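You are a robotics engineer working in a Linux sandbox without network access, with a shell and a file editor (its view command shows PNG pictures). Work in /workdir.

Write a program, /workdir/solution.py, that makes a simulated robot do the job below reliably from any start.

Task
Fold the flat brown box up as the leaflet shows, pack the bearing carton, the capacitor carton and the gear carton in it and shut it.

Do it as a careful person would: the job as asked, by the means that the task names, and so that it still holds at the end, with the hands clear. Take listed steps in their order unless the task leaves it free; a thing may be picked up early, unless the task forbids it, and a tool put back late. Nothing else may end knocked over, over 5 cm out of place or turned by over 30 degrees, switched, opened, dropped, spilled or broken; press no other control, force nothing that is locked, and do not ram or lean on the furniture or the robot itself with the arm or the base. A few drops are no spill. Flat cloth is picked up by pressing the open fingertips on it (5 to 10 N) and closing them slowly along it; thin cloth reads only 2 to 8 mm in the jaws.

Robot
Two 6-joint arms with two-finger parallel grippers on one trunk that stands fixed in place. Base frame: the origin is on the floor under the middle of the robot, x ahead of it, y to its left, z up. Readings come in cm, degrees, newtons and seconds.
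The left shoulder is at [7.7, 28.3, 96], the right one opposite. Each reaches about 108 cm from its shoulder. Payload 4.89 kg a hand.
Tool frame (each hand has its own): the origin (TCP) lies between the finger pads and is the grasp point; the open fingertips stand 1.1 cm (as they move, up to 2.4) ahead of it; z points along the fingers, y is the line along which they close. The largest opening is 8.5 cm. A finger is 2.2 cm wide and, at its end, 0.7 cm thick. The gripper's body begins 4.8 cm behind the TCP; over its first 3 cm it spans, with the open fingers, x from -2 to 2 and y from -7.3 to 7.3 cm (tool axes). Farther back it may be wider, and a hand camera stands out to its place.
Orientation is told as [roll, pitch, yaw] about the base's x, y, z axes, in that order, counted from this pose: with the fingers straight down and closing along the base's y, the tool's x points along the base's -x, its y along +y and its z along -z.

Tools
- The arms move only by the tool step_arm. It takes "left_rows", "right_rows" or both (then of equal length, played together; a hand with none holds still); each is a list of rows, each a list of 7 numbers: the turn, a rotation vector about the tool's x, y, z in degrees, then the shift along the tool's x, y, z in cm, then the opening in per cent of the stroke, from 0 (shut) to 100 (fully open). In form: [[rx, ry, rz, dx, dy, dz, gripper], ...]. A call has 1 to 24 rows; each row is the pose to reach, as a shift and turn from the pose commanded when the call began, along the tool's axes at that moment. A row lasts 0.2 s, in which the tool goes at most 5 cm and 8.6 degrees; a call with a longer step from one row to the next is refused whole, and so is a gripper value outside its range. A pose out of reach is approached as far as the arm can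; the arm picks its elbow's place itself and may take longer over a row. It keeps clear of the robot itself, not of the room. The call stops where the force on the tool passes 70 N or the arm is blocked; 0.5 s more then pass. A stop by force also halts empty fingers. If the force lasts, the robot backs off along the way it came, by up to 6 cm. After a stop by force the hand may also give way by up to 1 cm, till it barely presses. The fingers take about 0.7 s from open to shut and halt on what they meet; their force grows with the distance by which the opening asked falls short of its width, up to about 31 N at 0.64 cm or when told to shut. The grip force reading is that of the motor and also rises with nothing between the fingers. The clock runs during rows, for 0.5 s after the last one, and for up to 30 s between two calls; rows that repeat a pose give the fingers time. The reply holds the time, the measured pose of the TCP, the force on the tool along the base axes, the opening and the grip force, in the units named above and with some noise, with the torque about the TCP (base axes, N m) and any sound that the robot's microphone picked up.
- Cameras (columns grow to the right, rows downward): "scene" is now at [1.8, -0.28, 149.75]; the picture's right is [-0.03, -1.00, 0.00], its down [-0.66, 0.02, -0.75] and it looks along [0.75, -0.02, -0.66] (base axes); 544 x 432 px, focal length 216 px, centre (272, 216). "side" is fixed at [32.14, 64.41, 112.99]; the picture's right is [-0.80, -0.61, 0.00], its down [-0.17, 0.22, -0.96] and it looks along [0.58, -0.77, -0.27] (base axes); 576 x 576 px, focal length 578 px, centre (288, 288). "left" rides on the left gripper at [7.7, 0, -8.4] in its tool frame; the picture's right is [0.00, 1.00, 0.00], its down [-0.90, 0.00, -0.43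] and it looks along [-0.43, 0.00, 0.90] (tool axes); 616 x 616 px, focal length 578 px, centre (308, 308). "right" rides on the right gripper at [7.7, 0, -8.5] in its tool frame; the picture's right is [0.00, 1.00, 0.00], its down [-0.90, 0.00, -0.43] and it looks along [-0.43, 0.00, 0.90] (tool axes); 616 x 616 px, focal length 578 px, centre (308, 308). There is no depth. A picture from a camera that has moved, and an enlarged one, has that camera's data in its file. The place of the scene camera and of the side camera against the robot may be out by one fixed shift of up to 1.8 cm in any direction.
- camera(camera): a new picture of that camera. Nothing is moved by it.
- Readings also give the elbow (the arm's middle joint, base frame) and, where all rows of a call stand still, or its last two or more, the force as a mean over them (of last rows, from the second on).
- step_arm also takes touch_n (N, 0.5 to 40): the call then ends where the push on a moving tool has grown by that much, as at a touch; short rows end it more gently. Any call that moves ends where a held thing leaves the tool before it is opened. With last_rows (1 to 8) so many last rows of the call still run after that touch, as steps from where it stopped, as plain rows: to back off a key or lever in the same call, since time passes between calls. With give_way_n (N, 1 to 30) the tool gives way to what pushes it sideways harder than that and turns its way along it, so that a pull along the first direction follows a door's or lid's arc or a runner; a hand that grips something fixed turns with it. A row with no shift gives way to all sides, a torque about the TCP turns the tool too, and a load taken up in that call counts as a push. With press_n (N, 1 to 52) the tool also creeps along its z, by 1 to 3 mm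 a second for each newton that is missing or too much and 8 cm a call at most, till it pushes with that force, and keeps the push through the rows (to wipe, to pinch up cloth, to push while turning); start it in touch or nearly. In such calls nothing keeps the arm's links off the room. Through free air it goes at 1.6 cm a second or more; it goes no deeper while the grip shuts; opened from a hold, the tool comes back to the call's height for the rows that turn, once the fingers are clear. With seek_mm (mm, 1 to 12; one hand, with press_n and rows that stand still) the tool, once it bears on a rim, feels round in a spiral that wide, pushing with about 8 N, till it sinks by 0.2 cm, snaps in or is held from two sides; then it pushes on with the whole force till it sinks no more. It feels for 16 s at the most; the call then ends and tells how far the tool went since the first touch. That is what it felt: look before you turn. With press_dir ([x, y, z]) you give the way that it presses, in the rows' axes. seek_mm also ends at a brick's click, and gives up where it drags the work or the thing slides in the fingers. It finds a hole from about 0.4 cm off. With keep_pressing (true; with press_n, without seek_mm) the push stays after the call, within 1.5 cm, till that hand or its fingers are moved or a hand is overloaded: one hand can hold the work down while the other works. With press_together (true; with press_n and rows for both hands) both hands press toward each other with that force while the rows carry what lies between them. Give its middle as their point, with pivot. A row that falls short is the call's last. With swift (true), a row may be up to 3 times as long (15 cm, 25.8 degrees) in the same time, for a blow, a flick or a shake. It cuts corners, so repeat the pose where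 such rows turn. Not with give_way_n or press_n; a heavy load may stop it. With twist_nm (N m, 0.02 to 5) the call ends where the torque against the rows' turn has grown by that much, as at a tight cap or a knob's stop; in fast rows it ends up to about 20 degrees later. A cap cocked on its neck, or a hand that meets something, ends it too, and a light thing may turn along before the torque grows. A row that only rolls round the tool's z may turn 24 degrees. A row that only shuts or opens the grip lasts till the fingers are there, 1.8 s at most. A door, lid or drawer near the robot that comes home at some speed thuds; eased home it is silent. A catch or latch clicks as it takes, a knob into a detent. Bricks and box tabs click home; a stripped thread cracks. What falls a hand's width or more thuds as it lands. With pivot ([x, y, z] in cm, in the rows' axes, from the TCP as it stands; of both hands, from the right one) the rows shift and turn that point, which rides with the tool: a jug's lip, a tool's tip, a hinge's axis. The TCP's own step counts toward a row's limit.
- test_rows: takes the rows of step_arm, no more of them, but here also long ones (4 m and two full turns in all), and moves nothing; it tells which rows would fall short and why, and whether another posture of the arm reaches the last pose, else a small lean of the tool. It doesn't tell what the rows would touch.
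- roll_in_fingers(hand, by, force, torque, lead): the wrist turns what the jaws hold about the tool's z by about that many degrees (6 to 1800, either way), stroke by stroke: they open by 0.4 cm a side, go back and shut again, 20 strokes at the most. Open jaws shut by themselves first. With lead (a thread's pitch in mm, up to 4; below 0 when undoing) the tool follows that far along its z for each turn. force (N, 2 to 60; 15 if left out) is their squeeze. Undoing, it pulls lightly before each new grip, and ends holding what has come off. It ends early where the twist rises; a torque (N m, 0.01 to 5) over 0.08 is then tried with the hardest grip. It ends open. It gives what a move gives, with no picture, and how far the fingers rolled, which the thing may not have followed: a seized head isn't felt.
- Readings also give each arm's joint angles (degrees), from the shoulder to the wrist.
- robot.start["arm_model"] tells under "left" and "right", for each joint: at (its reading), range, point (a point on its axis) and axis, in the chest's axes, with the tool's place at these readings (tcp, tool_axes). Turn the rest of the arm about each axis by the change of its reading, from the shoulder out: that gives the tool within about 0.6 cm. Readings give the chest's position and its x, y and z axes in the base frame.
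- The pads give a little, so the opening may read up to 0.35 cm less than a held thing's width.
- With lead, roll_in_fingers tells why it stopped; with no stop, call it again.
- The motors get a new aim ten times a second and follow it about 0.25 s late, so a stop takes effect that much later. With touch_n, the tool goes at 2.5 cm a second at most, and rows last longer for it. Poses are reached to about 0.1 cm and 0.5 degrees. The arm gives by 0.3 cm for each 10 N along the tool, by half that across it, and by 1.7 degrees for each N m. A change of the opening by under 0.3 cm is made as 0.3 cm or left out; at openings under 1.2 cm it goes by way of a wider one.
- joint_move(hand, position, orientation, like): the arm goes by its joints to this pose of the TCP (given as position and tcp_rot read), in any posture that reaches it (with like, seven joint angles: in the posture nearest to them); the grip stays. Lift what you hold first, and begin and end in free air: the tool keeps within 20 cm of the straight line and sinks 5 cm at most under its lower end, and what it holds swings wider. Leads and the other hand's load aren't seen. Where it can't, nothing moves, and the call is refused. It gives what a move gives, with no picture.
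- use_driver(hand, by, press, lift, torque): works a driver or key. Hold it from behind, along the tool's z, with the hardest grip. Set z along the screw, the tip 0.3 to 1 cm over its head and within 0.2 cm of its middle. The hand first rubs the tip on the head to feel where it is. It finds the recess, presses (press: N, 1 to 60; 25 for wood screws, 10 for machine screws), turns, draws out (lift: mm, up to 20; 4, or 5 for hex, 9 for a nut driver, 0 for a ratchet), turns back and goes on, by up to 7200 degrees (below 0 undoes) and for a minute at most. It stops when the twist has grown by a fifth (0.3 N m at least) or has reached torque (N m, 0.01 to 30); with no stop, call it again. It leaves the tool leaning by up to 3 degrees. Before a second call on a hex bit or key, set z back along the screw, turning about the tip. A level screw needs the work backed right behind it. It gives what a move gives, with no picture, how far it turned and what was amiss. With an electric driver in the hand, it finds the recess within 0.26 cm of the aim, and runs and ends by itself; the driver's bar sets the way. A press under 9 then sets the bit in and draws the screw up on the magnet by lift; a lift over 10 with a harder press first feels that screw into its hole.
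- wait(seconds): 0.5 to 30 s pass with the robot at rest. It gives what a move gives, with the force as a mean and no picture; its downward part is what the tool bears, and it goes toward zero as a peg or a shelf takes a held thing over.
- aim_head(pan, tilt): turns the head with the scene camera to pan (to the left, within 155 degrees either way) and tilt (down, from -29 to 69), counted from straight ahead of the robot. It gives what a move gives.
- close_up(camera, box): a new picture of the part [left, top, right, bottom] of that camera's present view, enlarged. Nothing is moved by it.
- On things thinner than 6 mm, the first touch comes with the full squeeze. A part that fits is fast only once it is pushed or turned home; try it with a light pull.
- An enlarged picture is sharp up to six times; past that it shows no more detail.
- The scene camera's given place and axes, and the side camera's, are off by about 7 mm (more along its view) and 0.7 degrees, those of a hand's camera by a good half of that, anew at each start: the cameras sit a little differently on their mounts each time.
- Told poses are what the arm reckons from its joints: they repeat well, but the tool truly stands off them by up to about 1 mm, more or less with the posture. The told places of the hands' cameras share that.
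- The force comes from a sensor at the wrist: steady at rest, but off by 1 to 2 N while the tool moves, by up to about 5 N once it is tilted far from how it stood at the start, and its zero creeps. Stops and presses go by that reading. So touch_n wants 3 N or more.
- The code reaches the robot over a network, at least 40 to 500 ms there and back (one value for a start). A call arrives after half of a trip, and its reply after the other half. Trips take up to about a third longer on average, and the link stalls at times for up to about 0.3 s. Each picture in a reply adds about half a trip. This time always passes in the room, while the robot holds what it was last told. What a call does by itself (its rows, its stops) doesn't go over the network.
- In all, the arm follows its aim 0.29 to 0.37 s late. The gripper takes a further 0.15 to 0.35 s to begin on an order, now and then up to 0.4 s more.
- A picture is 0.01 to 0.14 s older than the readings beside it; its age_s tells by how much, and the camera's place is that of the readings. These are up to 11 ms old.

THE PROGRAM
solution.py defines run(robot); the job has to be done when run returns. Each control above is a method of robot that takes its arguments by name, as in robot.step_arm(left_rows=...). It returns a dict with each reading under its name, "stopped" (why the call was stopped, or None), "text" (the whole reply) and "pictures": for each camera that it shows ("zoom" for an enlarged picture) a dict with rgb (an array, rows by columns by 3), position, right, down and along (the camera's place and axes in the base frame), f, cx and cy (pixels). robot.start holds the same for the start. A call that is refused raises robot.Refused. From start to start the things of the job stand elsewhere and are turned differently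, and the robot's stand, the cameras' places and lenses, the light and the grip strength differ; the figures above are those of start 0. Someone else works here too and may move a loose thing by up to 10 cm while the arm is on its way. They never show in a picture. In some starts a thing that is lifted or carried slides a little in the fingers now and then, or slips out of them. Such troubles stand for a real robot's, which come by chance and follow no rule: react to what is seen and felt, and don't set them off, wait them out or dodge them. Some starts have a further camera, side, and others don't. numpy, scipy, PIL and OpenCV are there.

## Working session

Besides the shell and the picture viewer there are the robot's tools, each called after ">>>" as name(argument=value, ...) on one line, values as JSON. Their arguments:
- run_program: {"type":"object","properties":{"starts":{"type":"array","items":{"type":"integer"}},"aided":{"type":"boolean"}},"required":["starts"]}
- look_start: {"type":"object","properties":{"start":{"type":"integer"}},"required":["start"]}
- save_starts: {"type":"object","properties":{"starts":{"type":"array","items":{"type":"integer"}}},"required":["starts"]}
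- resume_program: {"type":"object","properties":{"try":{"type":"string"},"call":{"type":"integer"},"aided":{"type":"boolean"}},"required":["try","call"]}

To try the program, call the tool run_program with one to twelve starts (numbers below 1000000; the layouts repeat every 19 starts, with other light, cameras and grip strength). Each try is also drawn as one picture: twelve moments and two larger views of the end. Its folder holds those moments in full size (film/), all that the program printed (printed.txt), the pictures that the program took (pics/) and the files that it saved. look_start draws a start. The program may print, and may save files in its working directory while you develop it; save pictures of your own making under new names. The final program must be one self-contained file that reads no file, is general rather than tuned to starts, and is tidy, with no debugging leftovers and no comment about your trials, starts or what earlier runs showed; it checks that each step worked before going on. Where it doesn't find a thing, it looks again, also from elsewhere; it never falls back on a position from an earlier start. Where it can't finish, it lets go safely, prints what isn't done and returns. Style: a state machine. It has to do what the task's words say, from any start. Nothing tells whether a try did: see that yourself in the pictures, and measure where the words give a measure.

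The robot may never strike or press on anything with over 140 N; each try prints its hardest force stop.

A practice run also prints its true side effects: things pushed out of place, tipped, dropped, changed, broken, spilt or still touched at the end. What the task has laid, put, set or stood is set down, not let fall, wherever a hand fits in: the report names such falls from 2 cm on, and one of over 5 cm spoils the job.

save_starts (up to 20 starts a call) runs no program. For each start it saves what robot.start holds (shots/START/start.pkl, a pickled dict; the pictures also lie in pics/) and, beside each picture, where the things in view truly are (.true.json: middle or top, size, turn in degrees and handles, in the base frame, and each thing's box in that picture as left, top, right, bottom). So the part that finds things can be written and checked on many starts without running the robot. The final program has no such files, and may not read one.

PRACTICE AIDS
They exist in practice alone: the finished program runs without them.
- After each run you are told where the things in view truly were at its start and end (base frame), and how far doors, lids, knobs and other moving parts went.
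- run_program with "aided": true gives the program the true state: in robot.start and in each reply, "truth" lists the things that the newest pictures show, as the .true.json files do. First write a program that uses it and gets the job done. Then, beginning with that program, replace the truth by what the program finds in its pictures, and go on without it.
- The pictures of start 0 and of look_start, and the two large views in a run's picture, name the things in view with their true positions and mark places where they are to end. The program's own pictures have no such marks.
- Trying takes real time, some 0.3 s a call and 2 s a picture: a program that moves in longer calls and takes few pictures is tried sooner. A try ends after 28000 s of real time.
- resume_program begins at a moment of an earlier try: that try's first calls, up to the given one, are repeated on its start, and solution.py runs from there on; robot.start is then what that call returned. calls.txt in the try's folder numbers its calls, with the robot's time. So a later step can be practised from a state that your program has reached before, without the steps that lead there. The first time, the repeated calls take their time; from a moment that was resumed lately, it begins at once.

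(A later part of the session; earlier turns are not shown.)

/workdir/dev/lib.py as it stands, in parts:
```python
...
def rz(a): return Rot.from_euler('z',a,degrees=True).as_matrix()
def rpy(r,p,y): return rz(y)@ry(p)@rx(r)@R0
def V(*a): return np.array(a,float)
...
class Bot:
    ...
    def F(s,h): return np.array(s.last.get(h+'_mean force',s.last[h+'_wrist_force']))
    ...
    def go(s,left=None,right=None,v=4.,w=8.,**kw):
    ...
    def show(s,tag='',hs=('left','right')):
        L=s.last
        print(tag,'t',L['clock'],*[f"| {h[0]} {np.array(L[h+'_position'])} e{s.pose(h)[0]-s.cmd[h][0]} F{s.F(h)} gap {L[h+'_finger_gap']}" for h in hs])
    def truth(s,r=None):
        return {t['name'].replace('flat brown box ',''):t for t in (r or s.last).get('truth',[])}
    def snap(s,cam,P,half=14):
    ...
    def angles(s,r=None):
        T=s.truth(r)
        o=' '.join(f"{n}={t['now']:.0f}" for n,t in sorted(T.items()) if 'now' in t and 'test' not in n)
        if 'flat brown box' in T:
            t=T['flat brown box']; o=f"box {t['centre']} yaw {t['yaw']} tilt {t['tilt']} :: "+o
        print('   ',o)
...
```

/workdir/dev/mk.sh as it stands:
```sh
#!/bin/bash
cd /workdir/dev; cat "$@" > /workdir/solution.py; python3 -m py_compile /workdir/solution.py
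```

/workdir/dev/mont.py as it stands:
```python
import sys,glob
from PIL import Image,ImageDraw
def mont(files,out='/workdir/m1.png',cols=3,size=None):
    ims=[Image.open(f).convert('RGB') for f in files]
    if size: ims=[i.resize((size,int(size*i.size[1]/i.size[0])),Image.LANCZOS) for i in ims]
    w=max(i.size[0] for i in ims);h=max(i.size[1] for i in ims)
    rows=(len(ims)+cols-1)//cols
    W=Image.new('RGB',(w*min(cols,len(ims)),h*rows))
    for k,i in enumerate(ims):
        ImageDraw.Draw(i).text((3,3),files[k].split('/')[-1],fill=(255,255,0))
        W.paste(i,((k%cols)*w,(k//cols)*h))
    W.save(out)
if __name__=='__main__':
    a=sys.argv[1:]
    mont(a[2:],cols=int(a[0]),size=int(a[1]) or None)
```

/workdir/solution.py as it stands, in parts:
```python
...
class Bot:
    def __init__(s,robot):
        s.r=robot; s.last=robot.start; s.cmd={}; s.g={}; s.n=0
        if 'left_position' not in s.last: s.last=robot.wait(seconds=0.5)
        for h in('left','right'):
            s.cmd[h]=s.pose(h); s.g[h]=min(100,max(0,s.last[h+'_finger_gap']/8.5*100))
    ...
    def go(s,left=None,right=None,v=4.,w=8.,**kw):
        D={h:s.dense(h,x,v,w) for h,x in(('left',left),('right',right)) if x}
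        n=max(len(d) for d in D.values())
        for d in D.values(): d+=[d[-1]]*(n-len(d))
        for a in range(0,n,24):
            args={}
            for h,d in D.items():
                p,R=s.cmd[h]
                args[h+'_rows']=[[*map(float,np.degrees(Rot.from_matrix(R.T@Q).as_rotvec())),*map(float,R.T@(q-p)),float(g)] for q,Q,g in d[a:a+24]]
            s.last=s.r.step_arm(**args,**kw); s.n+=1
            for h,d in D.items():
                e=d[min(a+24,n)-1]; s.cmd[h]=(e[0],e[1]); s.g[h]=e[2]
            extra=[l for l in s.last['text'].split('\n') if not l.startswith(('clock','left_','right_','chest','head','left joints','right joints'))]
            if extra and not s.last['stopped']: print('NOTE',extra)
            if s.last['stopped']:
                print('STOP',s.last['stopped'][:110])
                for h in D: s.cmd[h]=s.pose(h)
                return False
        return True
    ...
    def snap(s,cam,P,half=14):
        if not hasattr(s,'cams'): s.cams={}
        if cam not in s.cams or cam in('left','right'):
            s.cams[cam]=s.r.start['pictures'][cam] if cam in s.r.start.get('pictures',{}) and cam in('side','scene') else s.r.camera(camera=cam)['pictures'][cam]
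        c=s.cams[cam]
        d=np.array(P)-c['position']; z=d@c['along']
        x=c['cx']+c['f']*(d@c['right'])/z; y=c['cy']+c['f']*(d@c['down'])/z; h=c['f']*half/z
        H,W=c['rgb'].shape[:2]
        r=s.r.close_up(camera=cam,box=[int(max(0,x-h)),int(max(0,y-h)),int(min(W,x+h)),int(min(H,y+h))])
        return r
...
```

View /workdir/m1.png

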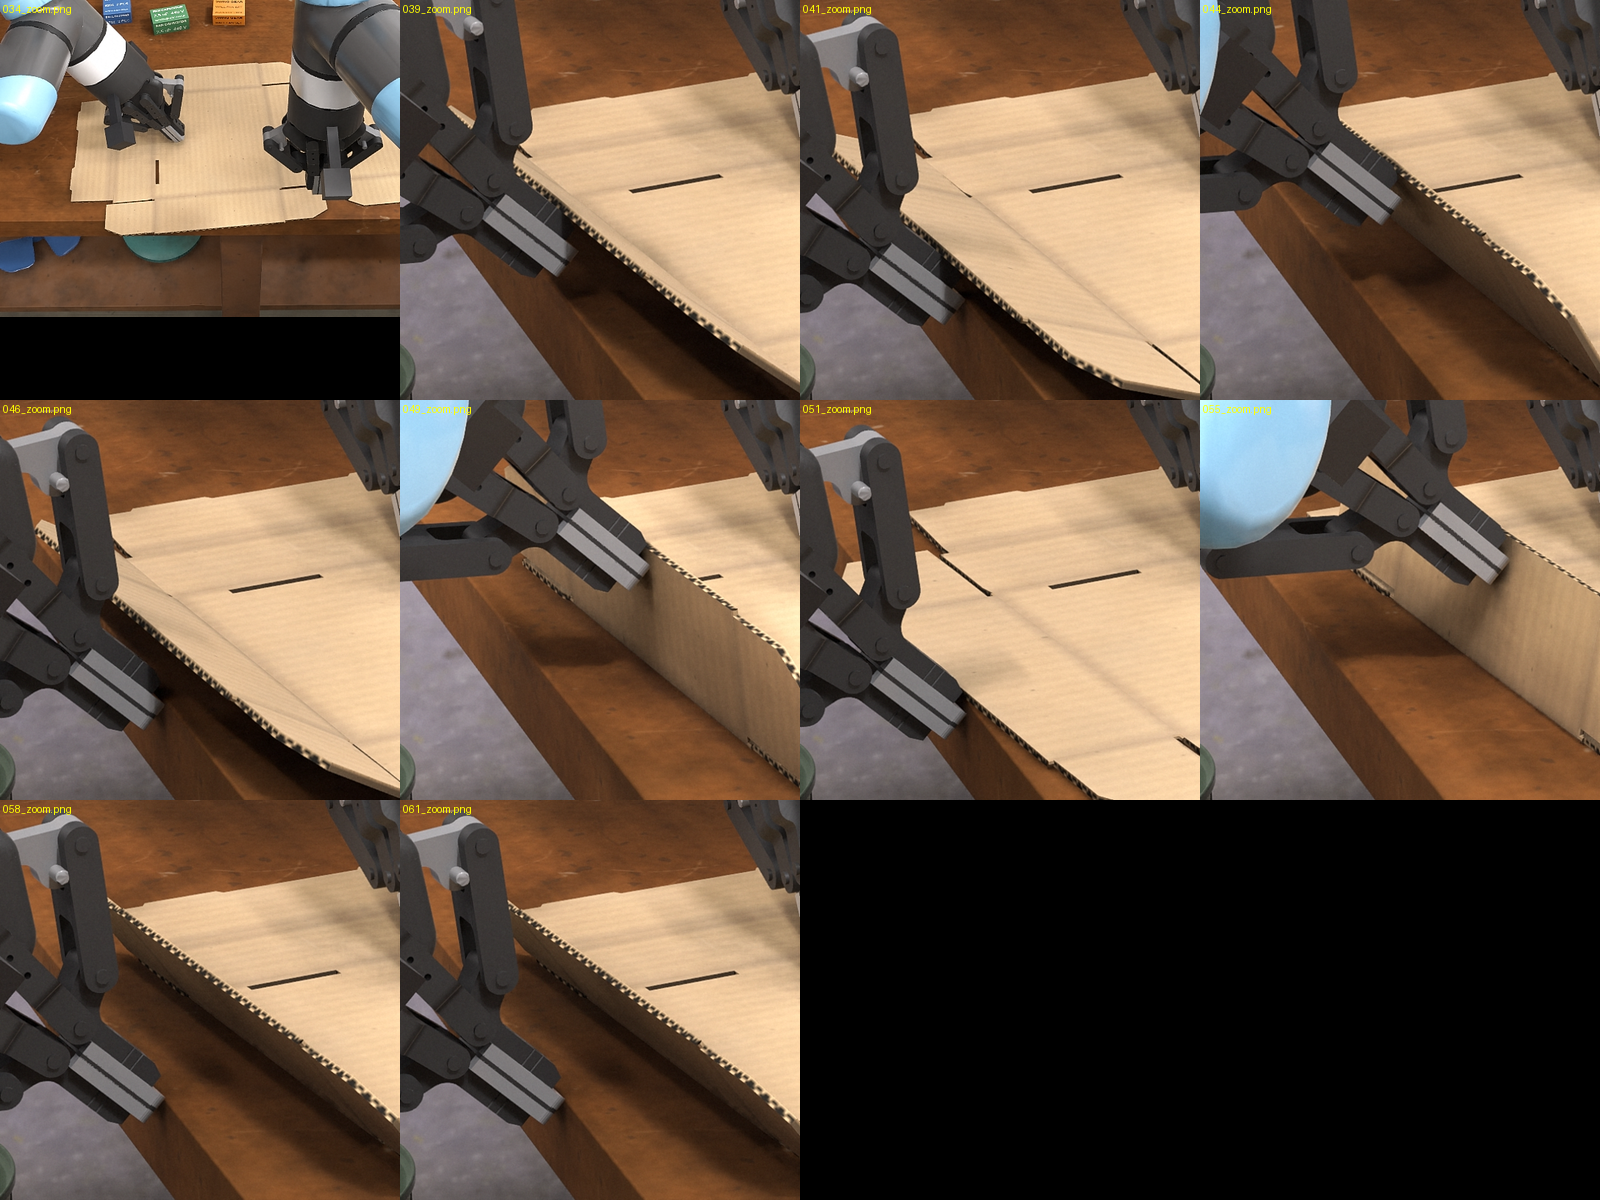

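```bash
cd /workdir/dev; cat > e3.py <<'E'
def run(robot):
    b=Bot(robot)
    c=V(65.6,4.3,76.0); B=rz(1.2)
    W=lambda u,v,z: c+B@V(u,v,z)
    RR=B@rpy(0,0,0); RL=B@rpy(-30,0,0)
    p,R=b.cmd['left']
    b.go(left=[(None,None)]*8,press_n=28,keep_pressing=True,press_dir=list(R.T@V(0,0,-1))); b.show('press2')
    v0=3.5
    b.go(right=[(W(-14.9,v0,2.36),RR,0)])
    b.go(right=[(W(-14.0,v0,2.36),RR,0)],v=0.1,touch_n=3); b.show('edge')
    p,R=b.cmd['right']; u0=(B.T@(p-c))[0]; print('u0',u0)
    pre=0.75
    b.go(right=[(W(u0+pre,v0,2.36),RR,0)]+[(None,None)]*1); b.show('push')
    way=[]
    for a in (10,25,40,55,70):
        a=np.radians(a)
        way.append((W(u0+4.8-(4.8-pre)*np.cos(a),v0,2.36+(4.8-pre)*np.sin(a)),RR,0))
    b.go(right=way); b.show(f'a',['right'])
    b.angles(b.snap('side',W(-10,0,2),7))
E
./mk.sh lib.py e3.py
```

```text
(no output)
```

>>> resume_program(try="004_start4", call=21, aided=true)

```text
start 4: the program ran to its end; ended at 50 s after 7 calls; force stops 0; side effects: spares box is still touched; spares box right side is still touched; picture: runs/011_start4/film.png
truly, at the start (base frame, cm): flat brown box middle [65.6, 4.3, 76.1], turned -179.0 degrees; bearing carton middle [85.7, 20.1, 77.2], turned -81.0 degrees; flat brown box inside top [65.6, 4.2, 76.3], turned -179.0 degrees; capacitor carton middle [83.1, 11.3, 77.3], turned -76.0 degrees; gear carton middle [85.1, 1.7, 77.1], turned -91.0 degrees; flat brown box right lid wing middle [56.0, -16.8, 76.1], turned to 0.0 degrees (shut 90.0, open 0.0); flat brown box right back ear middle [54.8, -6.4, 76.1], turned to 0.0 degrees (shut 90.0, open 0.0); flat brown box lid middle [66.1, -16.3, 76.1], turned to 0.0 degrees (shut 90.0, open 0.0); flat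 brown box lid flap middle [66.3, -25.9, 76.1], turned to 0.0 degrees (shut 90.0, open 0.0); flat brown box back wall middle [65.9, -6.2, 76.1], turned to -0.0 degrees (shut 90.0, open 0.0); flat brown box inner wall middle [65.3, 20.3, 76.1], turned to 0.0 degrees (shut 90.0, open 0.0); flat brown box right side middle [54.6, 4.1, 76.1], turned to 0.0 degrees (shut 90.0, open 0.0); flat brown box wall top middle [65.3, 17.6, 76.1], turned to -0.0 degrees (shut 90.0, open 0.0); flat brown box left lid wing middle [76.1, -16.4, 76.1], turned to 0.0 degrees (shut 90.0, open 0.0); test block lid middle [82.3, 45.0, 79.0], turned to -0.0 degrees (shut 0.0, open 100.0); flat brown box front wall middle [65.4, 14.9, 76.1], turned to -0.0 degrees (shut 90.0, open 0.0)
truly, at the end (base frame, cm): flat brown box middle [66.1, 4.4, 76.1], turned -179.0 degrees; bearing carton middle [85.7, 20.1, 77.2], turned -81.0 degrees; flat brown box inside top [66.1, 4.2, 76.3], turned -179.0 degrees; capacitor carton middle [83.1, 11.3, 77.3], turned -76.0 degrees; gear carton middle [85.1, 1.7, 77.1], turned -91.0 degrees; flat brown box right side middle [56.4, 4.2, 78.3], turned to 64.2 degrees (shut 90.0, open 0.0); flat brown box front wall middle [65.9, 14.9, 76.1], turned to 0.1 degrees (shut 90.0, open 0.0); flat brown box right front ear middle [56.2, 14.9, 78.3], turned to 0.0 degrees (shut 90.0, open 0.0); flat brown box wall top middle [65.9, 17.7, 76.2], turned to -0.0 degrees (shut 90.0, open 0.0); flat brown box left side middle [77.2, 4.6, 76.2], turned to 0.1 degrees (shut 90.0, open 0.0); flat brown box left front ear middle [77.0, 15.3, 76.2], turned to 0.1 degrees (shut 90.0, open 0.0); flat brown box inner wall middle [65.8, 20.4, 76.2], turned to -0.0 degrees (shut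 90.0, open 0.0); flat brown box right back ear middle [56.6, -6.3, 78.3], turned to 0.0 degrees (shut 90.0, open 0.0); flat brown box back wall middle [66.3, -6.2, 76.1], turned to 0.0 degrees (shut 90.0, open 0.0); flat brown box left back ear middle [77.3, -5.9, 76.2], turned to 0.0 degrees (shut 90.0, open 0.0); flat brown box right lid wing middle [56.4, -16.7, 76.2], turned to 0.0 degrees (shut 90.0, open 0.0)
truly, parts that move: flat brown box right lid wing turns from 90 (shut) to 0 (open) degrees: 0 at the start, 0 to 0 on the way, 0 at the end; flat brown box right back ear turns from 90 (shut) to 0 (open) degrees: 0 at the start, 0 to 0 on the way, 0 at the end; flat brown box lid turns from 90 (shut) to 0 (open) degrees: 0 at the start, 0 to 0 on the way, 0 at the end; flat brown box lid flap turns from 90 (shut) to 0 (open) degrees: 0 at the start, 0 to 0 on the way, 0 at the end; flat brown box back wall turns from 90 (shut) to 0 (open) degrees: -0 at the start, -0 to -0 on the way, 0 at the end; flat brown box inner wall turns from 90 (shut) to 0 (open) degrees: 0 at the start, 0 to 0 on the way, -0 at the end; flat brown box right side turns from 90 (shut) to 0 (open) degrees: 0 at the start, 0 to 64.2 on the way, 64.2 at the end; flat brown box wall top turns from 90 (shut) to 0 (open) degrees: -0 at the start, -0 to -0 on the way, -0 at the end
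press2 t 43.3 | l [68.46  9.42 78.37] e[-0.01  0.01 -0.18] F[-7.28  2.73 22.91] gap 0.0 | r [50.89  0.94 78.35] e[-0.05 -0.01  0.03] F[-0.24 -0.48  0.08] gap 0.0
STOP stopped in row 6 (right hand): the force on the tool changed by as much as was asked; the commanded pose now l
edge t 47.0 | l [68.48  9.41 78.37] e[ 0.01  0.   -0.18] F[-7.5  2.6 27.3] gap 0.0 | r [50.98  7.43 78.36] e[0. 0. 0.] F[-2.1  0.4 -0.3] gap 0.0
u0 -14.55124381816733
push t 48.1 | l [68.71  9.49 78.36] e[ 0.24  0.08 -0.19] F[-1.6  4.3 27.7] gap 0.0 | r [51.32  7.49 78.31] e[-0.41 -0.02 -0.05] F[-13.   -1.4   3.7] gap 0.0
a t 49.9 | r [54.09  7.57 82.64] e[-0.3   0.    0.47] F[-11.9  -4.5  13.7] gap 0.0
    box [66.1, 4.4, 76.1] yaw -179.0 tilt 0 :: back wall=0 front wall=0 inner wall=-0 left back ear=0 left front ear=0 left side=0 right back ear=0 right front ear=0 right lid wing=0 right side=64 wall top=-0
```

```bash
cd /workdir/dev; cat > e5.py <<'E'
def run(robot):
    b=Bot(robot)
    c=V(66.0,4.4,76.0); B=rz(1.2)
    W=lambda u,v,z: c+B@V(u,v,z)
    RR=B@rpy(0,0,0); v0=0
    at=lambda u,z:(W(u,v0,z+2.33),RR,0)
    def rep(tag):
        r=b.snap('side',W(-9,0,2),6); T=b.truth(r)
        print(tag,T.get('right side',{}).get('now'),T['flat brown box']['centre'],T['flat brown box']['yaw'],'F',b.F('right'))
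    p,R=b.cmd['right']
    b.go(right=[(p+V(-1.5,0,1),R),at(-16,5),at(-16,0.5)],v=1.5); rep('residual')
    def tip(a,r=3.4):
        a=np.radians(a); n=V(-np.sin(a),-np.cos(a)); d=V(-np.cos(a),np.sin(a))
        q=V(-8.65,.15)+r*d+0.15*n
        return at(q[0]-1.1,q[1])
    def arc(a0,a1): return [tip(a) for a in np.linspace(a0,a1,int(abs(a1-a0)/10)+2)]
    u=-8.65-4.8*np.cos(np.radians(31))-1.1
    way=[at(u-0.3,0.5)]
    for a in (40,55,70,90):
        a=np.radians(a); way.append(at(-8.65-4.8*np.cos(a)-1.25+0.2,0.15+4.8*np.sin(a)-1.6))
    b.go(right=way+[(None,None)]*3,v=1.5); rep('90')
    b.go(right=[at(-14.5,3.4)],v=1); rep('res')
    b.go(right=[tip(90)]+[(None,None)]*3,v=1); rep('90')
    b.last=robot.wait(seconds=30); rep('held')
    b.go(right=[at(-14.5,3.4)],v=1); rep('res')
    for a1 in (130,160,160,160,175):
        b.go(right=arc(90,a1)+[(None,None)]*3,v=1); rep(f'a{a1}')
        b.go(right=arc(a1,90)+[at(-14.5,3.4)],v=1); rep('res')
    for ur in (-10.0,-11,-12):
        b.go(right=[at(-14.5,6),at(-5,6),at(-5,2.5),at(ur+1.1,2.5)]+[(None,None)]*3,v=1.5); rep(f'pull')
        b.go(right=[at(-5,2.5),at(-5,6)],v=1.5); rep('res')
E
./mk.sh lib.py e5.py
```

```text
(no output)
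```

>>> resume_program(try="011_start4", call=27, aided=true)

```text
start 4: the program ran to its end; ended at 152 s after 44 calls; force stops 0; side effects: spares box is still touched; picture: runs/012_start4/film.png
truly, at the start (base frame, cm): flat brown box middle [65.6, 4.3, 76.1], turned -179.0 degrees; bearing carton middle [85.7, 20.1, 77.2], turned -81.0 degrees; flat brown box inside top [65.6, 4.2, 76.3], turned -179.0 degrees; capacitor carton middle [83.1, 11.3, 77.3], turned -76.0 degrees; gear carton middle [85.1, 1.7, 77.1], turned -91.0 degrees; flat brown box right lid wing middle [56.0, -16.8, 76.1], turned to 0.0 degrees (shut 90.0, open 0.0); flat brown box right back ear middle [54.8, -6.4, 76.1], turned to 0.0 degrees (shut 90.0, open 0.0); flat brown box lid middle [66.1, -16.3, 76.1], turned to 0.0 degrees (shut 90.0, open 0.0); flat brown box lid flap middle [66.3, -25.9, 76.1], turned to 0.0 degrees (shut 90.0, open 0.0); flat brown box back wall middle [65.9, -6.2, 76.1], turned to -0.0 degrees (shut 90.0, open 0.0); flat brown box inner wall middle [65.3, 20.3, 76.1], turned to 0.0 degrees (shut 90.0, open 0.0); flat brown box right side middle [54.6, 4.1, 76.1], turned to 0.0 degrees (shut 90.0, open 0.0); flat brown box wall top middle [65.3, 17.6, 76.1], turned to -0.0 degrees (shut 90.0, open 0.0); flat brown box left lid wing middle [76.1, -16.4, 76.1], turned to 0.0 degrees (shut 90.0, open 0.0); test block lid middle [82.3, 45.0, 79.0], turned to -0.0 degrees (shut 0.0, open 100.0); flat brown box front wall middle [65.4, 14.9, 76.1], turned to -0.0 degrees (shut 90.0, open 0.0)
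truly, at the end (base frame, cm): flat brown box middle [64.7, 4.3, 76.1], turned 179.0 degrees; bearing carton middle [85.7, 20.1, 77.2], turned -81.0 degrees; flat brown box inside top [64.7, 4.1, 76.3], turned 179.0 degrees; capacitor carton middle [83.1, 11.3, 77.3], turned -76.0 degrees; gear carton middle [85.1, 1.7, 77.1], turned -91.0 degrees; flat brown box front wall middle [64.9, 14.9, 76.2], turned to 0.2 degrees (shut 90.0, open 0.0); flat brown box right side middle [55.4, 4.4, 78.5], turned to 75.4 degrees (shut 90.0, open 0.0); flat brown box wall top middle [64.9, 17.6, 76.2], turned to -0.0 degrees (shut 90.0, open 0.0); flat brown box left side middle [75.8, 4.1, 76.2], turned to 1.4 degrees (shut 90.0, open 0.0); flat brown box left front ear middle [75.9, 14.8, 76.2], turned to 0.1 degrees (shut 90.0, open 0.0); flat brown box inner wall middle [65.0, 20.3, 76.2], turned to -0.0 degrees (shut 90.0, open 0.0); flat brown box back wall middle [64.5, -6.3, 76.1], turned to 0.1 degrees (shut 90.0, open 0.0); flat brown box right back ear middle [54.4, -5.9, 78.2], turned to -19.1 degrees (shut 90.0, open 0.0); flat brown box right front ear middle [54.8, 15.1, 78.3], turned to -17.6 degrees (shut 90.0, open 0.0); flat brown box left back ear middle [75.6, -6.4, 76.2], turned to 0.1 degrees (shut 90.0, open 0.0); flat brown box lid middle [64.3, -16.4, 76.2], turned to -0.1 degrees (shut 90.0, open 0.0)
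truly, parts that move: flat brown box right lid wing turns from 90 (shut) to 0 (open) degrees: 0 at the start, 0 to 0 on the way, 0 at the end; flat brown box right back ear turns from 90 (shut) to 0 (open) degrees: 0 at the start, -78.9 to 0 on the way, -19.1 at the end; flat brown box lid turns from 90 (shut) to 0 (open) degrees: 0 at the start, -0.1 to 0 on the way, -0.1 at the end; flat brown box lid flap turns from 90 (shut) to 0 (open) degrees: 0 at the start, 0 to 0 on the way, 0 at the end; flat brown box back wall turns from 90 (shut) to 0 (open) degrees: -0 at the start, -0 to 0.2 on the way, 0.1 at the end; flat brown box inner wall turns from 90 (shut) to 0 (open) degrees: 0 at the start, 0 to 0 on the way, -0 at the end; flat brown box right side turns from 90 (shut) to 0 (open) degrees: 0 at the start, 0 to 161.6 on the way, 75.4 at the end; flat brown box wall top turns from 90 (shut) to 0 (open) degrees: -0 at the start, -0 to -0 on the way, -0 at the end
residual 29.3 [66.1, 4.4, 76.1] -179.0 F [ 0.8 -0.8  1.6]
90 93.8 [66.1, 4.4, 76.1] -179.0 F [-6.43  0.21 -1.55]
res 47.3 [66.1, 4.4, 76.1] -179.0 F [0.4 0.  0.1]
90 92.6 [66.1, 4.4, 76.1] -179.0 F [-4.73  0.11  0.68]
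held 92.8 [66.1, 4.3, 76.1] -179.0 F [-4.61  0.    0.62]
res 53.5 [66.1, 4.3, 76.1] -179.0 F [ 0.2 -0.2  0. ]
a130 135.5 [66.1, 4.3, 76.1] -179.0 F [-7.09 -0.64  2.44]
res 71.9 [66.1, 4.3, 76.1] -179.0 F [0.4 0.2 0.1]
a160 157.1 [66.2, 4.4, 76.1] -179.0 F [-23.93  -4.63  20.98]
res 84.0 [66.2, 4.4, 76.1] -179.0 F [ 0.4 -0.1 -0.1]
a160 159.4 [66.2, 4.4, 76.1] -179.0 F [-11.55  -1.41  10.89]
res 89.5 [66.2, 4.3, 76.1] -179.0 F [ 0.   0.1 -0.2]
a160 159.5 [66.2, 4.3, 76.1] -179.0 F [-10.3   -1.58  10.9 ]
res 92.2 [66.2, 4.3, 76.1] -179.0 F [ 0.1  0.1 -0.5]
a175 161.6 [66.2, 4.3, 76.1] -179.0 F [-23.15  -5.37  27.22]
res 94.6 [66.2, 4.3, 76.1] -179.0 F [ 0.   0.2 -0.9]
pull 81.9 [65.7, 4.3, 76.1] -179.0 F [14.72  1.55  0.18]
res 82.3 [65.7, 4.3, 76.1] -179.0 F [ 0.3  0.2 -0.2]
pull 74.7 [65.1, 4.3, 76.3] -180.0 F [18.03  1.8   1.73]
res 80.2 [65.1, 4.3, 76.1] -180.0 F [-0.4  0.1 -0.5]
pull 47.9 [64.6, 4.3, 76.1] 179.0 F [5.87 0.73 0.76]
res 75.4 [64.7, 4.3, 76.1] 179.0 F [-0.5  0.2 -0.8]
```

```bash
cd /workdir; tail -8 runs/011_start4/calls.txt
```

```text
21 41.0 s step_arm
22 43.3 s step_arm
23 45.2 s step_arm
24 47.0 s step_arm
25 48.1 s step_arm
26 49.9 s step_arm
27 49.9 s camera
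28 50.1 s close_up
```

```bash
cd /workdir; ls runs/012_start4/pics/*zoom.png | wc -l; python3 dev/mont.py 5 320 $(ls runs/012_start4/pics/*zoom.png | tail -15)
```

```text
22
```

View /workdir/m1.png

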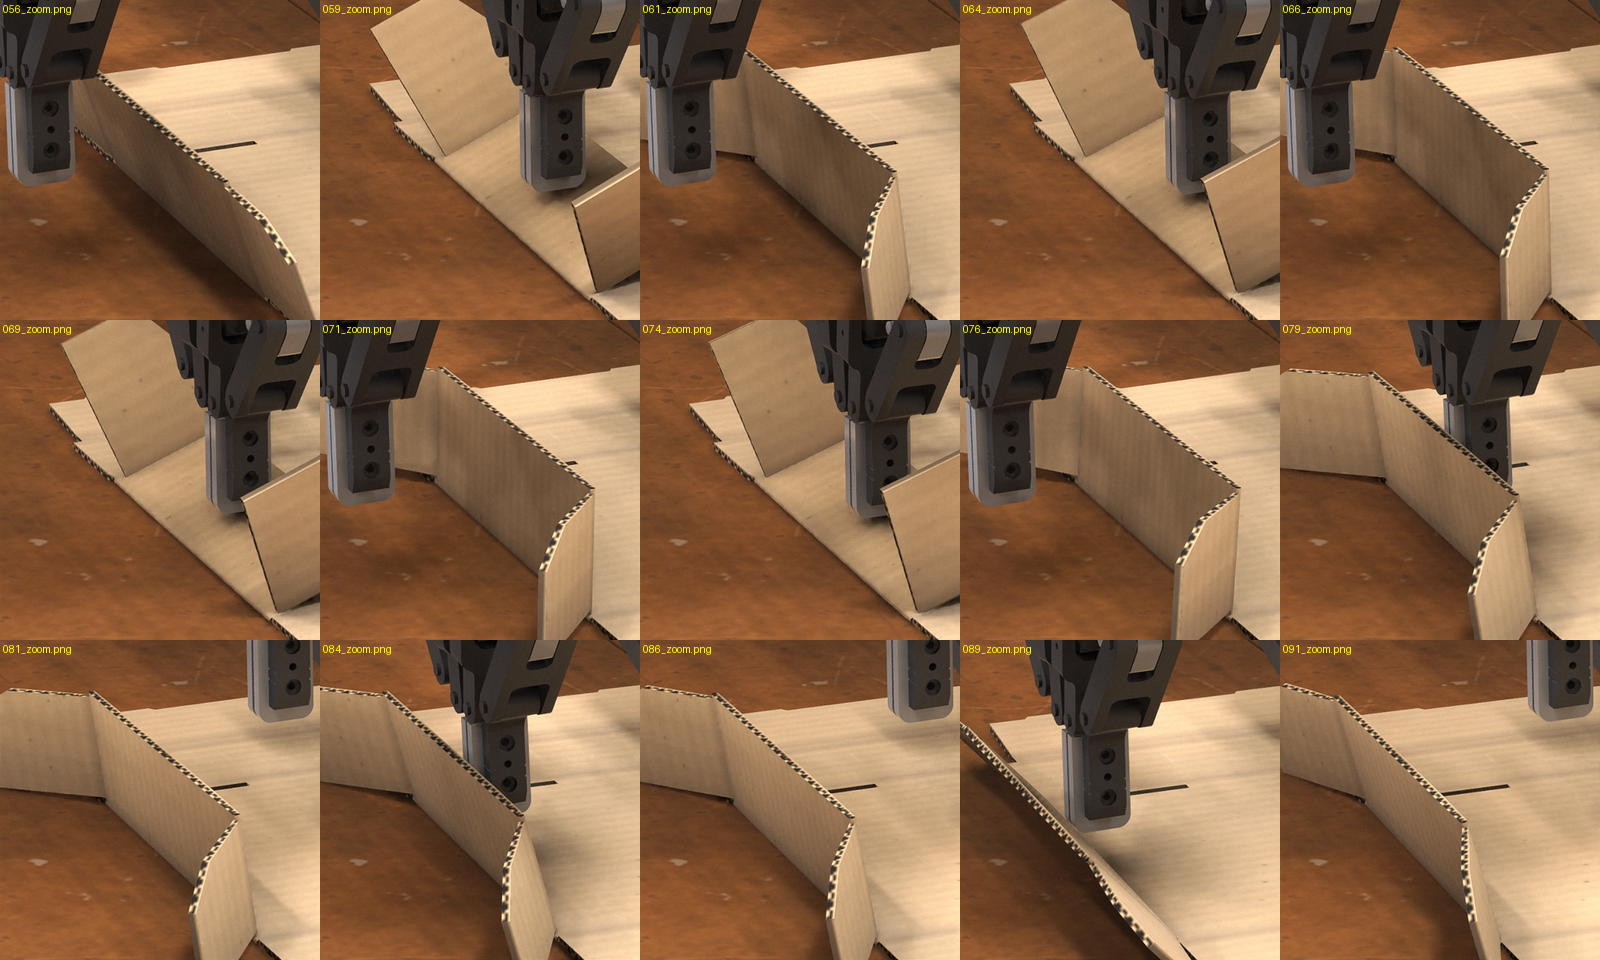

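```bash
cd /workdir/dev
cat > core.py <<'E'
"""Folds the flat mailer box, packs three cartons in it and shuts it.

Box frame: the origin is on the bench under the middle of the box's floor, u runs across the
blank (away from the robot), v along it (from the lid to the front wall), z up. Lengths in cm.
"""
import numpy as np
import cv2
from scipy.optimize import least_squares
from scipy.spatial.transform import Rotation

LEFT, RIGHT = "left", "right"
STROKE = 8.5
U, V, Z = np.eye(3)


class Trouble(Exception):
    """A step did not work and cannot be made good."""


# ---------------------------------------------------------------- geometry

def vec(*values):
    return np.array(values, float)


def unit(a):
    return a / np.linalg.norm(a)


def turn(axis, degrees):
    return Rotation.from_rotvec(np.radians(degrees) * unit(axis)).as_matrix()


def sin(degrees):
    return np.sin(np.radians(degrees))


def cos(degrees):
    return np.cos(np.radians(degrees))


def steps(first, last, size):
    return np.linspace(first, last, int(np.ceil(abs(last - first) / size)) + 1)


FINGERS_DOWN = np.diag([-1.0, 1.0, -1.0])


def attitude(yaw=0.0, lean=0.0, toward=V):
    """Tool axes: fingers down, turned by yaw, then the wrist leant toward a level direction."""
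    return turn(np.cross(Z, toward), lean) @ turn(Z, yaw) @ FINGERS_DOWN


def tip_reach(gap):
    """How far the fingertips stand ahead of the TCP at this opening."""
    return float(np.interp(gap, [0, 2.5, 4, 5.1, 6.5, 7.5, 8.5], [2.33, 2.32, 2.18, 1.99, 1.68, 1.38, 1.02]))


class Pose:
    """A place and axes, and for a hand the opening of its fingers."""

    def __init__(self, place, axes, gap=0.0):
        self.place, self.axes, self.gap = np.array(place, float), axes, gap

    def __matmul__(self, other):
        if isinstance(other, Pose):
            return Pose(self @ other.place, self.axes @ other.axes, other.gap)
        return np.asarray(other) @ self.axes.T + self.place

    def inverse(self):
        return Pose(-self.axes.T @ self.place, self.axes.T)

    def moved(self, shift):
        return Pose(self.place + shift, self.axes, self.gap)

    def opened(self, gap):
        return Pose(self.place, self.axes, gap)

    @property
    def tip(self):
        return self @ vec(0, 0, tip_reach(self.gap))


def tip_at(point, axes, gap=0.0, finger=0):
    """The hand's pose that brings the middle of the fingertips, or one pad's end, to a point."""
    return Pose(point - axes @ vec(0, finger * gap / 2, tip_reach(gap)), axes, gap)


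def tip_against(point, axes, push):
    """The pose in which the shut fingers' leading corner, seen along push, is at a point."""
    along = axes.T @ push
    corner = np.clip(along[:2] / 0.15, -1, 1) * vec(1.05, 0.6)
    return tip_at(point - axes[:, :2] @ corner, axes)


# ---------------------------------------------------------------- arms

class Arms:
    """Moves the hands through poses in the base frame and keeps track of what was commanded."""

    def __init__(self, robot):
        self.robot = robot
        self.reading = robot.start
        self.aim = {hand: self.measured(hand) for hand in (LEFT, RIGHT)}

    def measured(self, hand):
        axes = Rotation.from_euler("xyz", self.reading[hand + "_tcp_rot"], degrees=True).as_matrix()
        gap = min(STROKE, self.reading[hand + "_finger_gap"])
        return Pose(self.reading[hand + "_position"], axes @ FINGERS_DOWN, gap)

    def force(self, hand):
        return np.array(self.reading.get(hand + "_mean force", self.reading[hand + "_wrist_force"]))

    def _path(self, hand, poses, pace, swing):
        path, last = [], self.aim[hand]
        for pose in poses:
            spin = Rotation.from_matrix(last.axes.T @ pose.axes).as_rotvec()
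            shift = pose.place - last.place
            count = int(np.ceil(max(np.linalg.norm(shift) / pace, np.degrees(np.linalg.norm(spin)) / swing, 0.01)))
            for share in np.arange(1, count + 1) / count:
                axes = last.axes @ Rotation.from_rotvec(spin * share).as_matrix()
                path.append(Pose(last.place + shift * share, axes, pose.gap))
            last = pose
        return path

    def _rows(self, hand, path):
        back = self.aim[hand].inverse()
        rows = []
        for pose in path:
            step = back @ pose
            spin = Rotation.from_matrix(step.axes).as_rotvec(degrees=True)
            rows.append([*spin.tolist(), *step.place.tolist(), float(np.clip(100 * pose.gap / STROKE, 0, 100))])
        return rows

    def move(self, plans, pace=3.5, swing=8.0, **options):
        """Plays a list of poses for each hand in plans. Tells why it was stopped, or None."""
        paths = {hand: self._path(hand, poses, pace, swing) for hand, poses in plans.items()}
        count = max(map(len, paths.values()))
        for path in paths.values():
            path += [path[-1]] * (count - len(path))
        size = int(np.ceil(count / np.ceil(count / 24)))
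        for first in range(0, count, size):
            parts = {hand: path[first:first + size] for hand, path in paths.items()}
            rows = {hand + "_rows": self._rows(hand, part) for hand, part in parts.items()}
            self.reading = self.robot.step_arm(**rows, **options)
            stopped = self.reading["stopped"]
            self.note(plans, options)  #DEV
            for hand, part in parts.items():
                self.aim[hand] = self._stopped_at(hand, part) if stopped else part[-1]
            if stopped:
                return stopped
        return None

    def _stopped_at(self, hand, path):
        """After a stop the commanded pose lies on the path, as far along as the tool got."""
        here = self.measured(hand)
        best, least = here, 0.5
        for start, end in zip([self.aim[hand]] + path, path):
            line = end.place - start.place
            share = np.clip((here.place - start.place) @ line / max(line @ line, 1e-9), 0, 1)
            place = start.place + share * line
            if np.linalg.norm(place - here.place) < least:
                spin = Rotation.from_matrix(start.axes.T @ end.axes).as_rotvec()
                best = Pose(place, start.axes @ Rotation.from_rotvec(spin * share).as_matrix(), end.gap)
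                least = np.linalg.norm(place - here.place)
        return best

    def go(self, hand, *poses, **options):
        stopped = self.move({hand: list(poses)}, **options)
        if stopped:
            raise Trouble(f"the {hand} arm was stopped: {stopped}")

    def resync(self, hand):
        """In free air the hand is where it was commanded: takes over what the readings say."""
        here, aim = self.measured(hand), self.aim[hand]
        if np.linalg.norm(here.place - aim.place) > 0.15:
            aim = Pose(here.place, aim.axes, aim.gap)
        if Rotation.from_matrix(here.axes.T @ aim.axes).magnitude() > np.radians(0.7):
            aim = Pose(aim.place, here.axes, aim.gap)
        self.aim[hand] = aim

    def feel(self, hand, shift, force=3.0, pace=0.12):
        """Moves by shift at the most, until the hand meets something. Tells whether it did."""
        return bool(self.move({hand: [self.aim[hand].moved(shift)]}, pace=pace, touch_n=force))

    def press(self, hand, force, *poses, rows=8, pace=0.6, keep=True):
        """Presses straight down, follows the poses, and goes on pressing after the call."""
        aim = self.aim[hand]
        self.go(hand, *[aim] * rows, *poses, pace=pace, swing=1.5, press_n=force, keep_pressing=keep,
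                press_dir=(-aim.axes.T @ Z).tolist())

    def rise(self, hand, by):
        self.go(hand, self.aim[hand].moved(by * Z), pace=2.5)
        self.resync(hand)

    def wait(self, seconds):
        self.reading = self.robot.wait(seconds=seconds)

E
cat > devarms.py <<'E'
np.set_printoptions(precision=2, suppress=True, linewidth=200)
def _note(self, plans, options):
    r = self.reading
    extra = [l for l in r['text'].split('\n') if not l.startswith(('clock', 'left_', 'right_', 'chest', 'head', 'left joints', 'right joints'))]
    if r['stopped'] and 'as was asked' in r['stopped']:
        extra = [l for l in extra if 'as was asked' not in l]
    if extra: print('   NOTE', r['clock'], [l[:260] for l in extra])
Arms.note = _note
def show(job, tag, hands=(LEFT, RIGHT)):
    a = job.arms; inv = job.box.inverse()
    print(f"{tag} t={a.reading['clock']}", *[f"| {h[0]} tip{inv @ a.measured(h).tip} e{inv.axes @ (a.measured(h).place - a.aim[h].place)} F{inv.axes @ a.force(h)} g{a.reading[h + '_finger_gap']}" for h in hands])
CAMS = {}
SHORT = {'right side': 'nS', 'left side': 'fS', 'right front ear': 'nFE', 'left front ear': 'fFE', 'right back ear': 'nBE', 'left back ear': 'fBE', 'front wall': 'FW', 'wall top': 'WT', 'inner wall': 'IW', 'back wall': 'BW', 'lid': 'LID', 'lid flap': 'FLAP', 'right lid wing': 'nW', 'left lid wing': 'fW'}
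def truth(r):
    return {t['name'].replace('flat brown box ', ''): t for t in r.get('truth', [])}
def snap(job, cam, where=(0, 0, 2), half=15, tag=''):
    robot = job.robot
    if cam in (LEFT, RIGHT):
        r = robot.camera(camera=cam)
    else:
        if cam not in CAMS:
            CAMS[cam] = (robot.start if cam in robot.start.get('pictures', {}) else robot.camera(camera=cam))['pictures'][cam]
        c = CAMS[cam]
        d = job.box @ vec(*where) - c['position']; z = d @ c['along']
        x = c['cx'] + c['f'] * (d @ c['right']) / z; y = c['cy'] + c['f'] * (d @ c['down']) / z; h = c['f'] * half / z
        H, W = c['rgb'].shape[:2]
        r = robot.close_up(camera=cam, box=[int(max(0, x - h)), int(max(0, y - h * H / W)), int(min(W, x + h)), int(min(H, y + h * H / W))])
    T = truth(r)
    o = ' '.join(f"{s}={T[n]['now']:.0f}" for n, s in SHORT.items() if n in T and abs(T[n]['now']) > 0.5)
    o += ' unseen:' + ','.join(s for n, s in SHORT.items() if n not in T)
    if 'flat brown box' in T:
        t = T['flat brown box']; o = f"box{job.box.inverse() @ vec(*t['centre'])} yaw {(t['yaw'] + 360) % 360 - 180} tilt {t['tilt']} " + o
    print('     >', tag, o)
    return T
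PIV = {'right side': (-8.65, 0), 'left side': (8.65, 0), 'front wall': (0, 8.15), 'back wall': (0, -8.15), 'flat brown box': (0, 0)}
def true_box(T):
    t = T['flat brown box']; c = vec(*t['centre']); yaws = [np.radians(t['yaw'] - 180)]; w = [1 / .005]
    for n, p in PIV.items():
        if n in T and 'pivot' in T[n]:
            d = vec(*T[n]['pivot']) - c
            yaws.append(np.arctan2(d[1], d[0]) - np.arctan2(p[1], p[0])); w.append(8.4 / .04)
            a = T[n]['axis']; ref = {'right side': 90, 'left side': -90, 'front wall': 0, 'back wall': 180}[n]
            yaws.append(np.arctan2(a[1], a[0]) - np.radians(ref)); w.append(1 / .003)
    w = np.array(w) ** 2
    yaw = np.degrees(np.angle((w * np.exp(1j * np.array(yaws))).sum()))
    return Pose([c[0], c[1], 76.0], turn(Z, yaw))
E
cat > mk.sh <<'E'
#!/bin/bash
cd /workdir/dev; cat "$@" > /workdir/solution.py; python3 -m py_compile /workdir/solution.py
E
cat > fold.py <<'E'

# ---------------------------------------------------------------- folding

CARD = 0.3
HALF = CARD / 2


class Crease:
    """A hinge line seen end on: a point of it, the flap's direction when flat, and at 90 degrees."""

    def __init__(self, point, out, length, up=Z):
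        self.point, self.out, self.length, self.up = point, out, length, up

    def along(self, angle):
        return cos(angle) * self.out + sin(angle) * self.up

    def ahead(self, angle):
        """The direction in which the flap moves as it is folded."""
        return self.along(angle + 90)

    def back(self, angle, radius):
        """A point on the flap's outer face."""
        return self.point + radius * self.along(angle) - HALF * self.ahead(angle)


def sprung_back(angle):
    """The angle that a crease keeps after it was folded this far."""
    return max(0.0, 0.58 * (angle - 11))


class Job:
    def __init__(self, robot):
        self.robot = robot
        self.arms = Arms(robot)
        self.box = None

    def go(self, hand, *poses, **options):
        """Moves a hand through poses given in the box frame."""
        self.arms.go(hand, *[self.box @ pose for pose in poses], **options)

    def at(self, hand):
        return self.box.inverse() @ self.arms.aim[hand]

    def travel(self, hand, goal, height=9.0):
        """Goes up, across with the fingertips at this height, and down to the goal."""
        here = self.at(hand)
        over = goal.moved(max(0.0, height - goal.tip[2]) * Z)
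        way = [over, goal] if over.place[2] > goal.place[2] else [goal]
        if here.tip[2] < height - 0.5:
            way.insert(0, here.moved((height - here.tip[2]) * Z))
        self.go(hand, *way)
        self.arms.resync(hand)

    def hold_down(self, hand, point, axes, force=26):
        self.travel(hand, tip_at(point + 1.0 * Z, axes))
        if not self.arms.feel(hand, -1.6 * Z, force=4, pace=0.2):
            raise Trouble("there is no card under the holding hand")
        self.arms.press(hand, force)

    def pry_up(self, hand, crease, axes, overhangs=False, squeeze=0.75, angle=52):
        """Lifts a flap that lies flat, by the friction of the fingertips on its cut edge."""
        edge = crease.back(0, crease.length)
        self.travel(hand, tip_against(edge + 0.7 * crease.out + 0.7 * Z, axes, -crease.out))
        if overhangs:
            self.go(hand, self.at(hand).moved(-1.5 * Z))
        else:
            if not self.arms.feel(hand, -1.2 * Z):
                raise Trouble("no bench")
            show(self, 'table', [hand])  #DEV
            self.go(hand, self.at(hand).moved(0.04 * Z))
        if not self.arms.feel(hand, self.box.axes @ (-1.4 * crease.out)):
            raise Trouble("no edge")
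        show(self, 'edge', [hand])  #DEV
        start = self.at(hand)
        arm = crease.length - squeeze
        arc = [start.moved(arm * crease.along(a) - crease.length * crease.out) for a in angle * vec(0, 0, 0.2, 0.47, 0.74, 1)]
        self.go(hand, *arc, arc[-1].moved(0.4 * crease.along(angle)), arc[-1].moved((squeeze + 1.5) * crease.along(angle)), pace=4.5)

    def sweep(self, hand, crease, axes, rest, angle, depth=1.4, dwell=3):
        """Folds a flap that stands off by rest degrees up to angle, with upright fingers, and lets it go."""
        def pose(a):
            if a <= 90:
                return tip_against(crease.back(a, crease.length) - depth * Z - 0.15 * cos(a) * crease.out, axes, -crease.out)
            return tip_against(crease.back(a, crease.length - depth), axes, crease.ahead(a))
        start = pose(rest).moved(0.9 * crease.out)
        self.travel(hand, start, height=crease.length * sin(rest + 20) + 1.5)
        self.go(hand, *[pose(a) for a in steps(rest, angle, 9)], *[pose(angle)] * dwell, pace=1.5)
        show(self, 'swept', [hand])  #DEV
        self.peek('max')  #DEV
        away = pose(90).moved((crease.length * cos(sprung_back(angle) - 8) + 0.5) * crease.out)
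        self.go(hand, *[pose(a) for a in steps(angle, 90, 14)], away, away.moved(4 * Z), pace=1.5)

    def drag(self, goal):
        hand = LEFT if self.box.place[1] > -3 else RIGHT
        grip = tip_at(vec(0, -4, CARD), attitude(), 8.0)
        self.travel(hand, grip.moved(1.0 * Z))
        if not self.arms.feel(hand, -1.6 * Z, force=4, pace=0.2):
            raise Trouble("there is no card under the hand")
        grip = self.at(hand)
        self.arms.press(hand, 8, goal @ grip, rows=3, pace=1.0, keep=False)
        show(self, 'dragged', [hand])  #DEV
        self.arms.rise(hand, 9)

    def side_crease(self, side, v=1.0):
        return Crease(vec(8.65 * side, v, HALF), side * U, 4.8)

    def fold_side(self, side):
        crease = self.side_crease(side)
        self.pry_up(LEFT, crease, attitude(), overhangs=side < 0)
        self.look('pried')
        self.sweep(LEFT, crease, attitude(), 24, 135, dwell=10)
        self.look('side')

    def fold_ear(self, hand, side, end, wall, axes, angle=165):
        """Swings an ear in round its upright crease, well past square."""
        wall_crease = self.side_crease(side, 7.82 * end)
        crease = Crease(wall_crease.point + 2.7 * wall_crease.along(wall), end * V, 4.2, up=wall_crease.ahead(wall))
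        def pose(a):
            return tip_against(crease.back(a, crease.length), axes, crease.ahead(a))
        start = pose(0).moved((0.7 + 2.1 * cos(wall)) * side * U)
        self.travel(hand, start, height=7)
        self.go(hand, *[pose(a) for a in steps(0, angle, 10)], *[pose(angle)] * 10, pace=1.5)
        show(self, 'ear', [hand])  #DEV
        self.peek('max')  #DEV
        back = [pose(a) for a in steps(angle, 75, 15)]
        self.go(hand, *back, back[-1].moved(5 * Z), pace=1.5)
E
cat > d1.py <<'E'
def _look(self, tag=''):
    T = snap(self, 'scene', half=26, tag=tag)
    if 'flat brown box' in T: self.box = true_box(T)
    self.T = T
def _peek(self, tag=''):
    snap(self, 'side', half=16, tag=tag)
Job.look = _look; Job.peek = _peek
EDGE = 63.0
def run(robot):
    j = Job(robot); j.box = true_box(truth(robot.start))
    goal = Pose([EDGE + 10, 6, 76], np.eye(3))
    j.arms.go(RIGHT, Pose([55, -35, 103], attitude()))
    j.drag(goal); j.look('dragged')
    j.go(LEFT, tip_at(vec(-10, 22, 15), attitude()))
    j.hold_down(RIGHT, vec(0, -3, CARD), attitude(0, 35, -V)); show(j, 'held'); j.look()
    j.fold_side(-1)
    j.fold_side(1)
E
./mk.sh core.py fold.py devarms.py d1.py
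```

```text
(no output)
```

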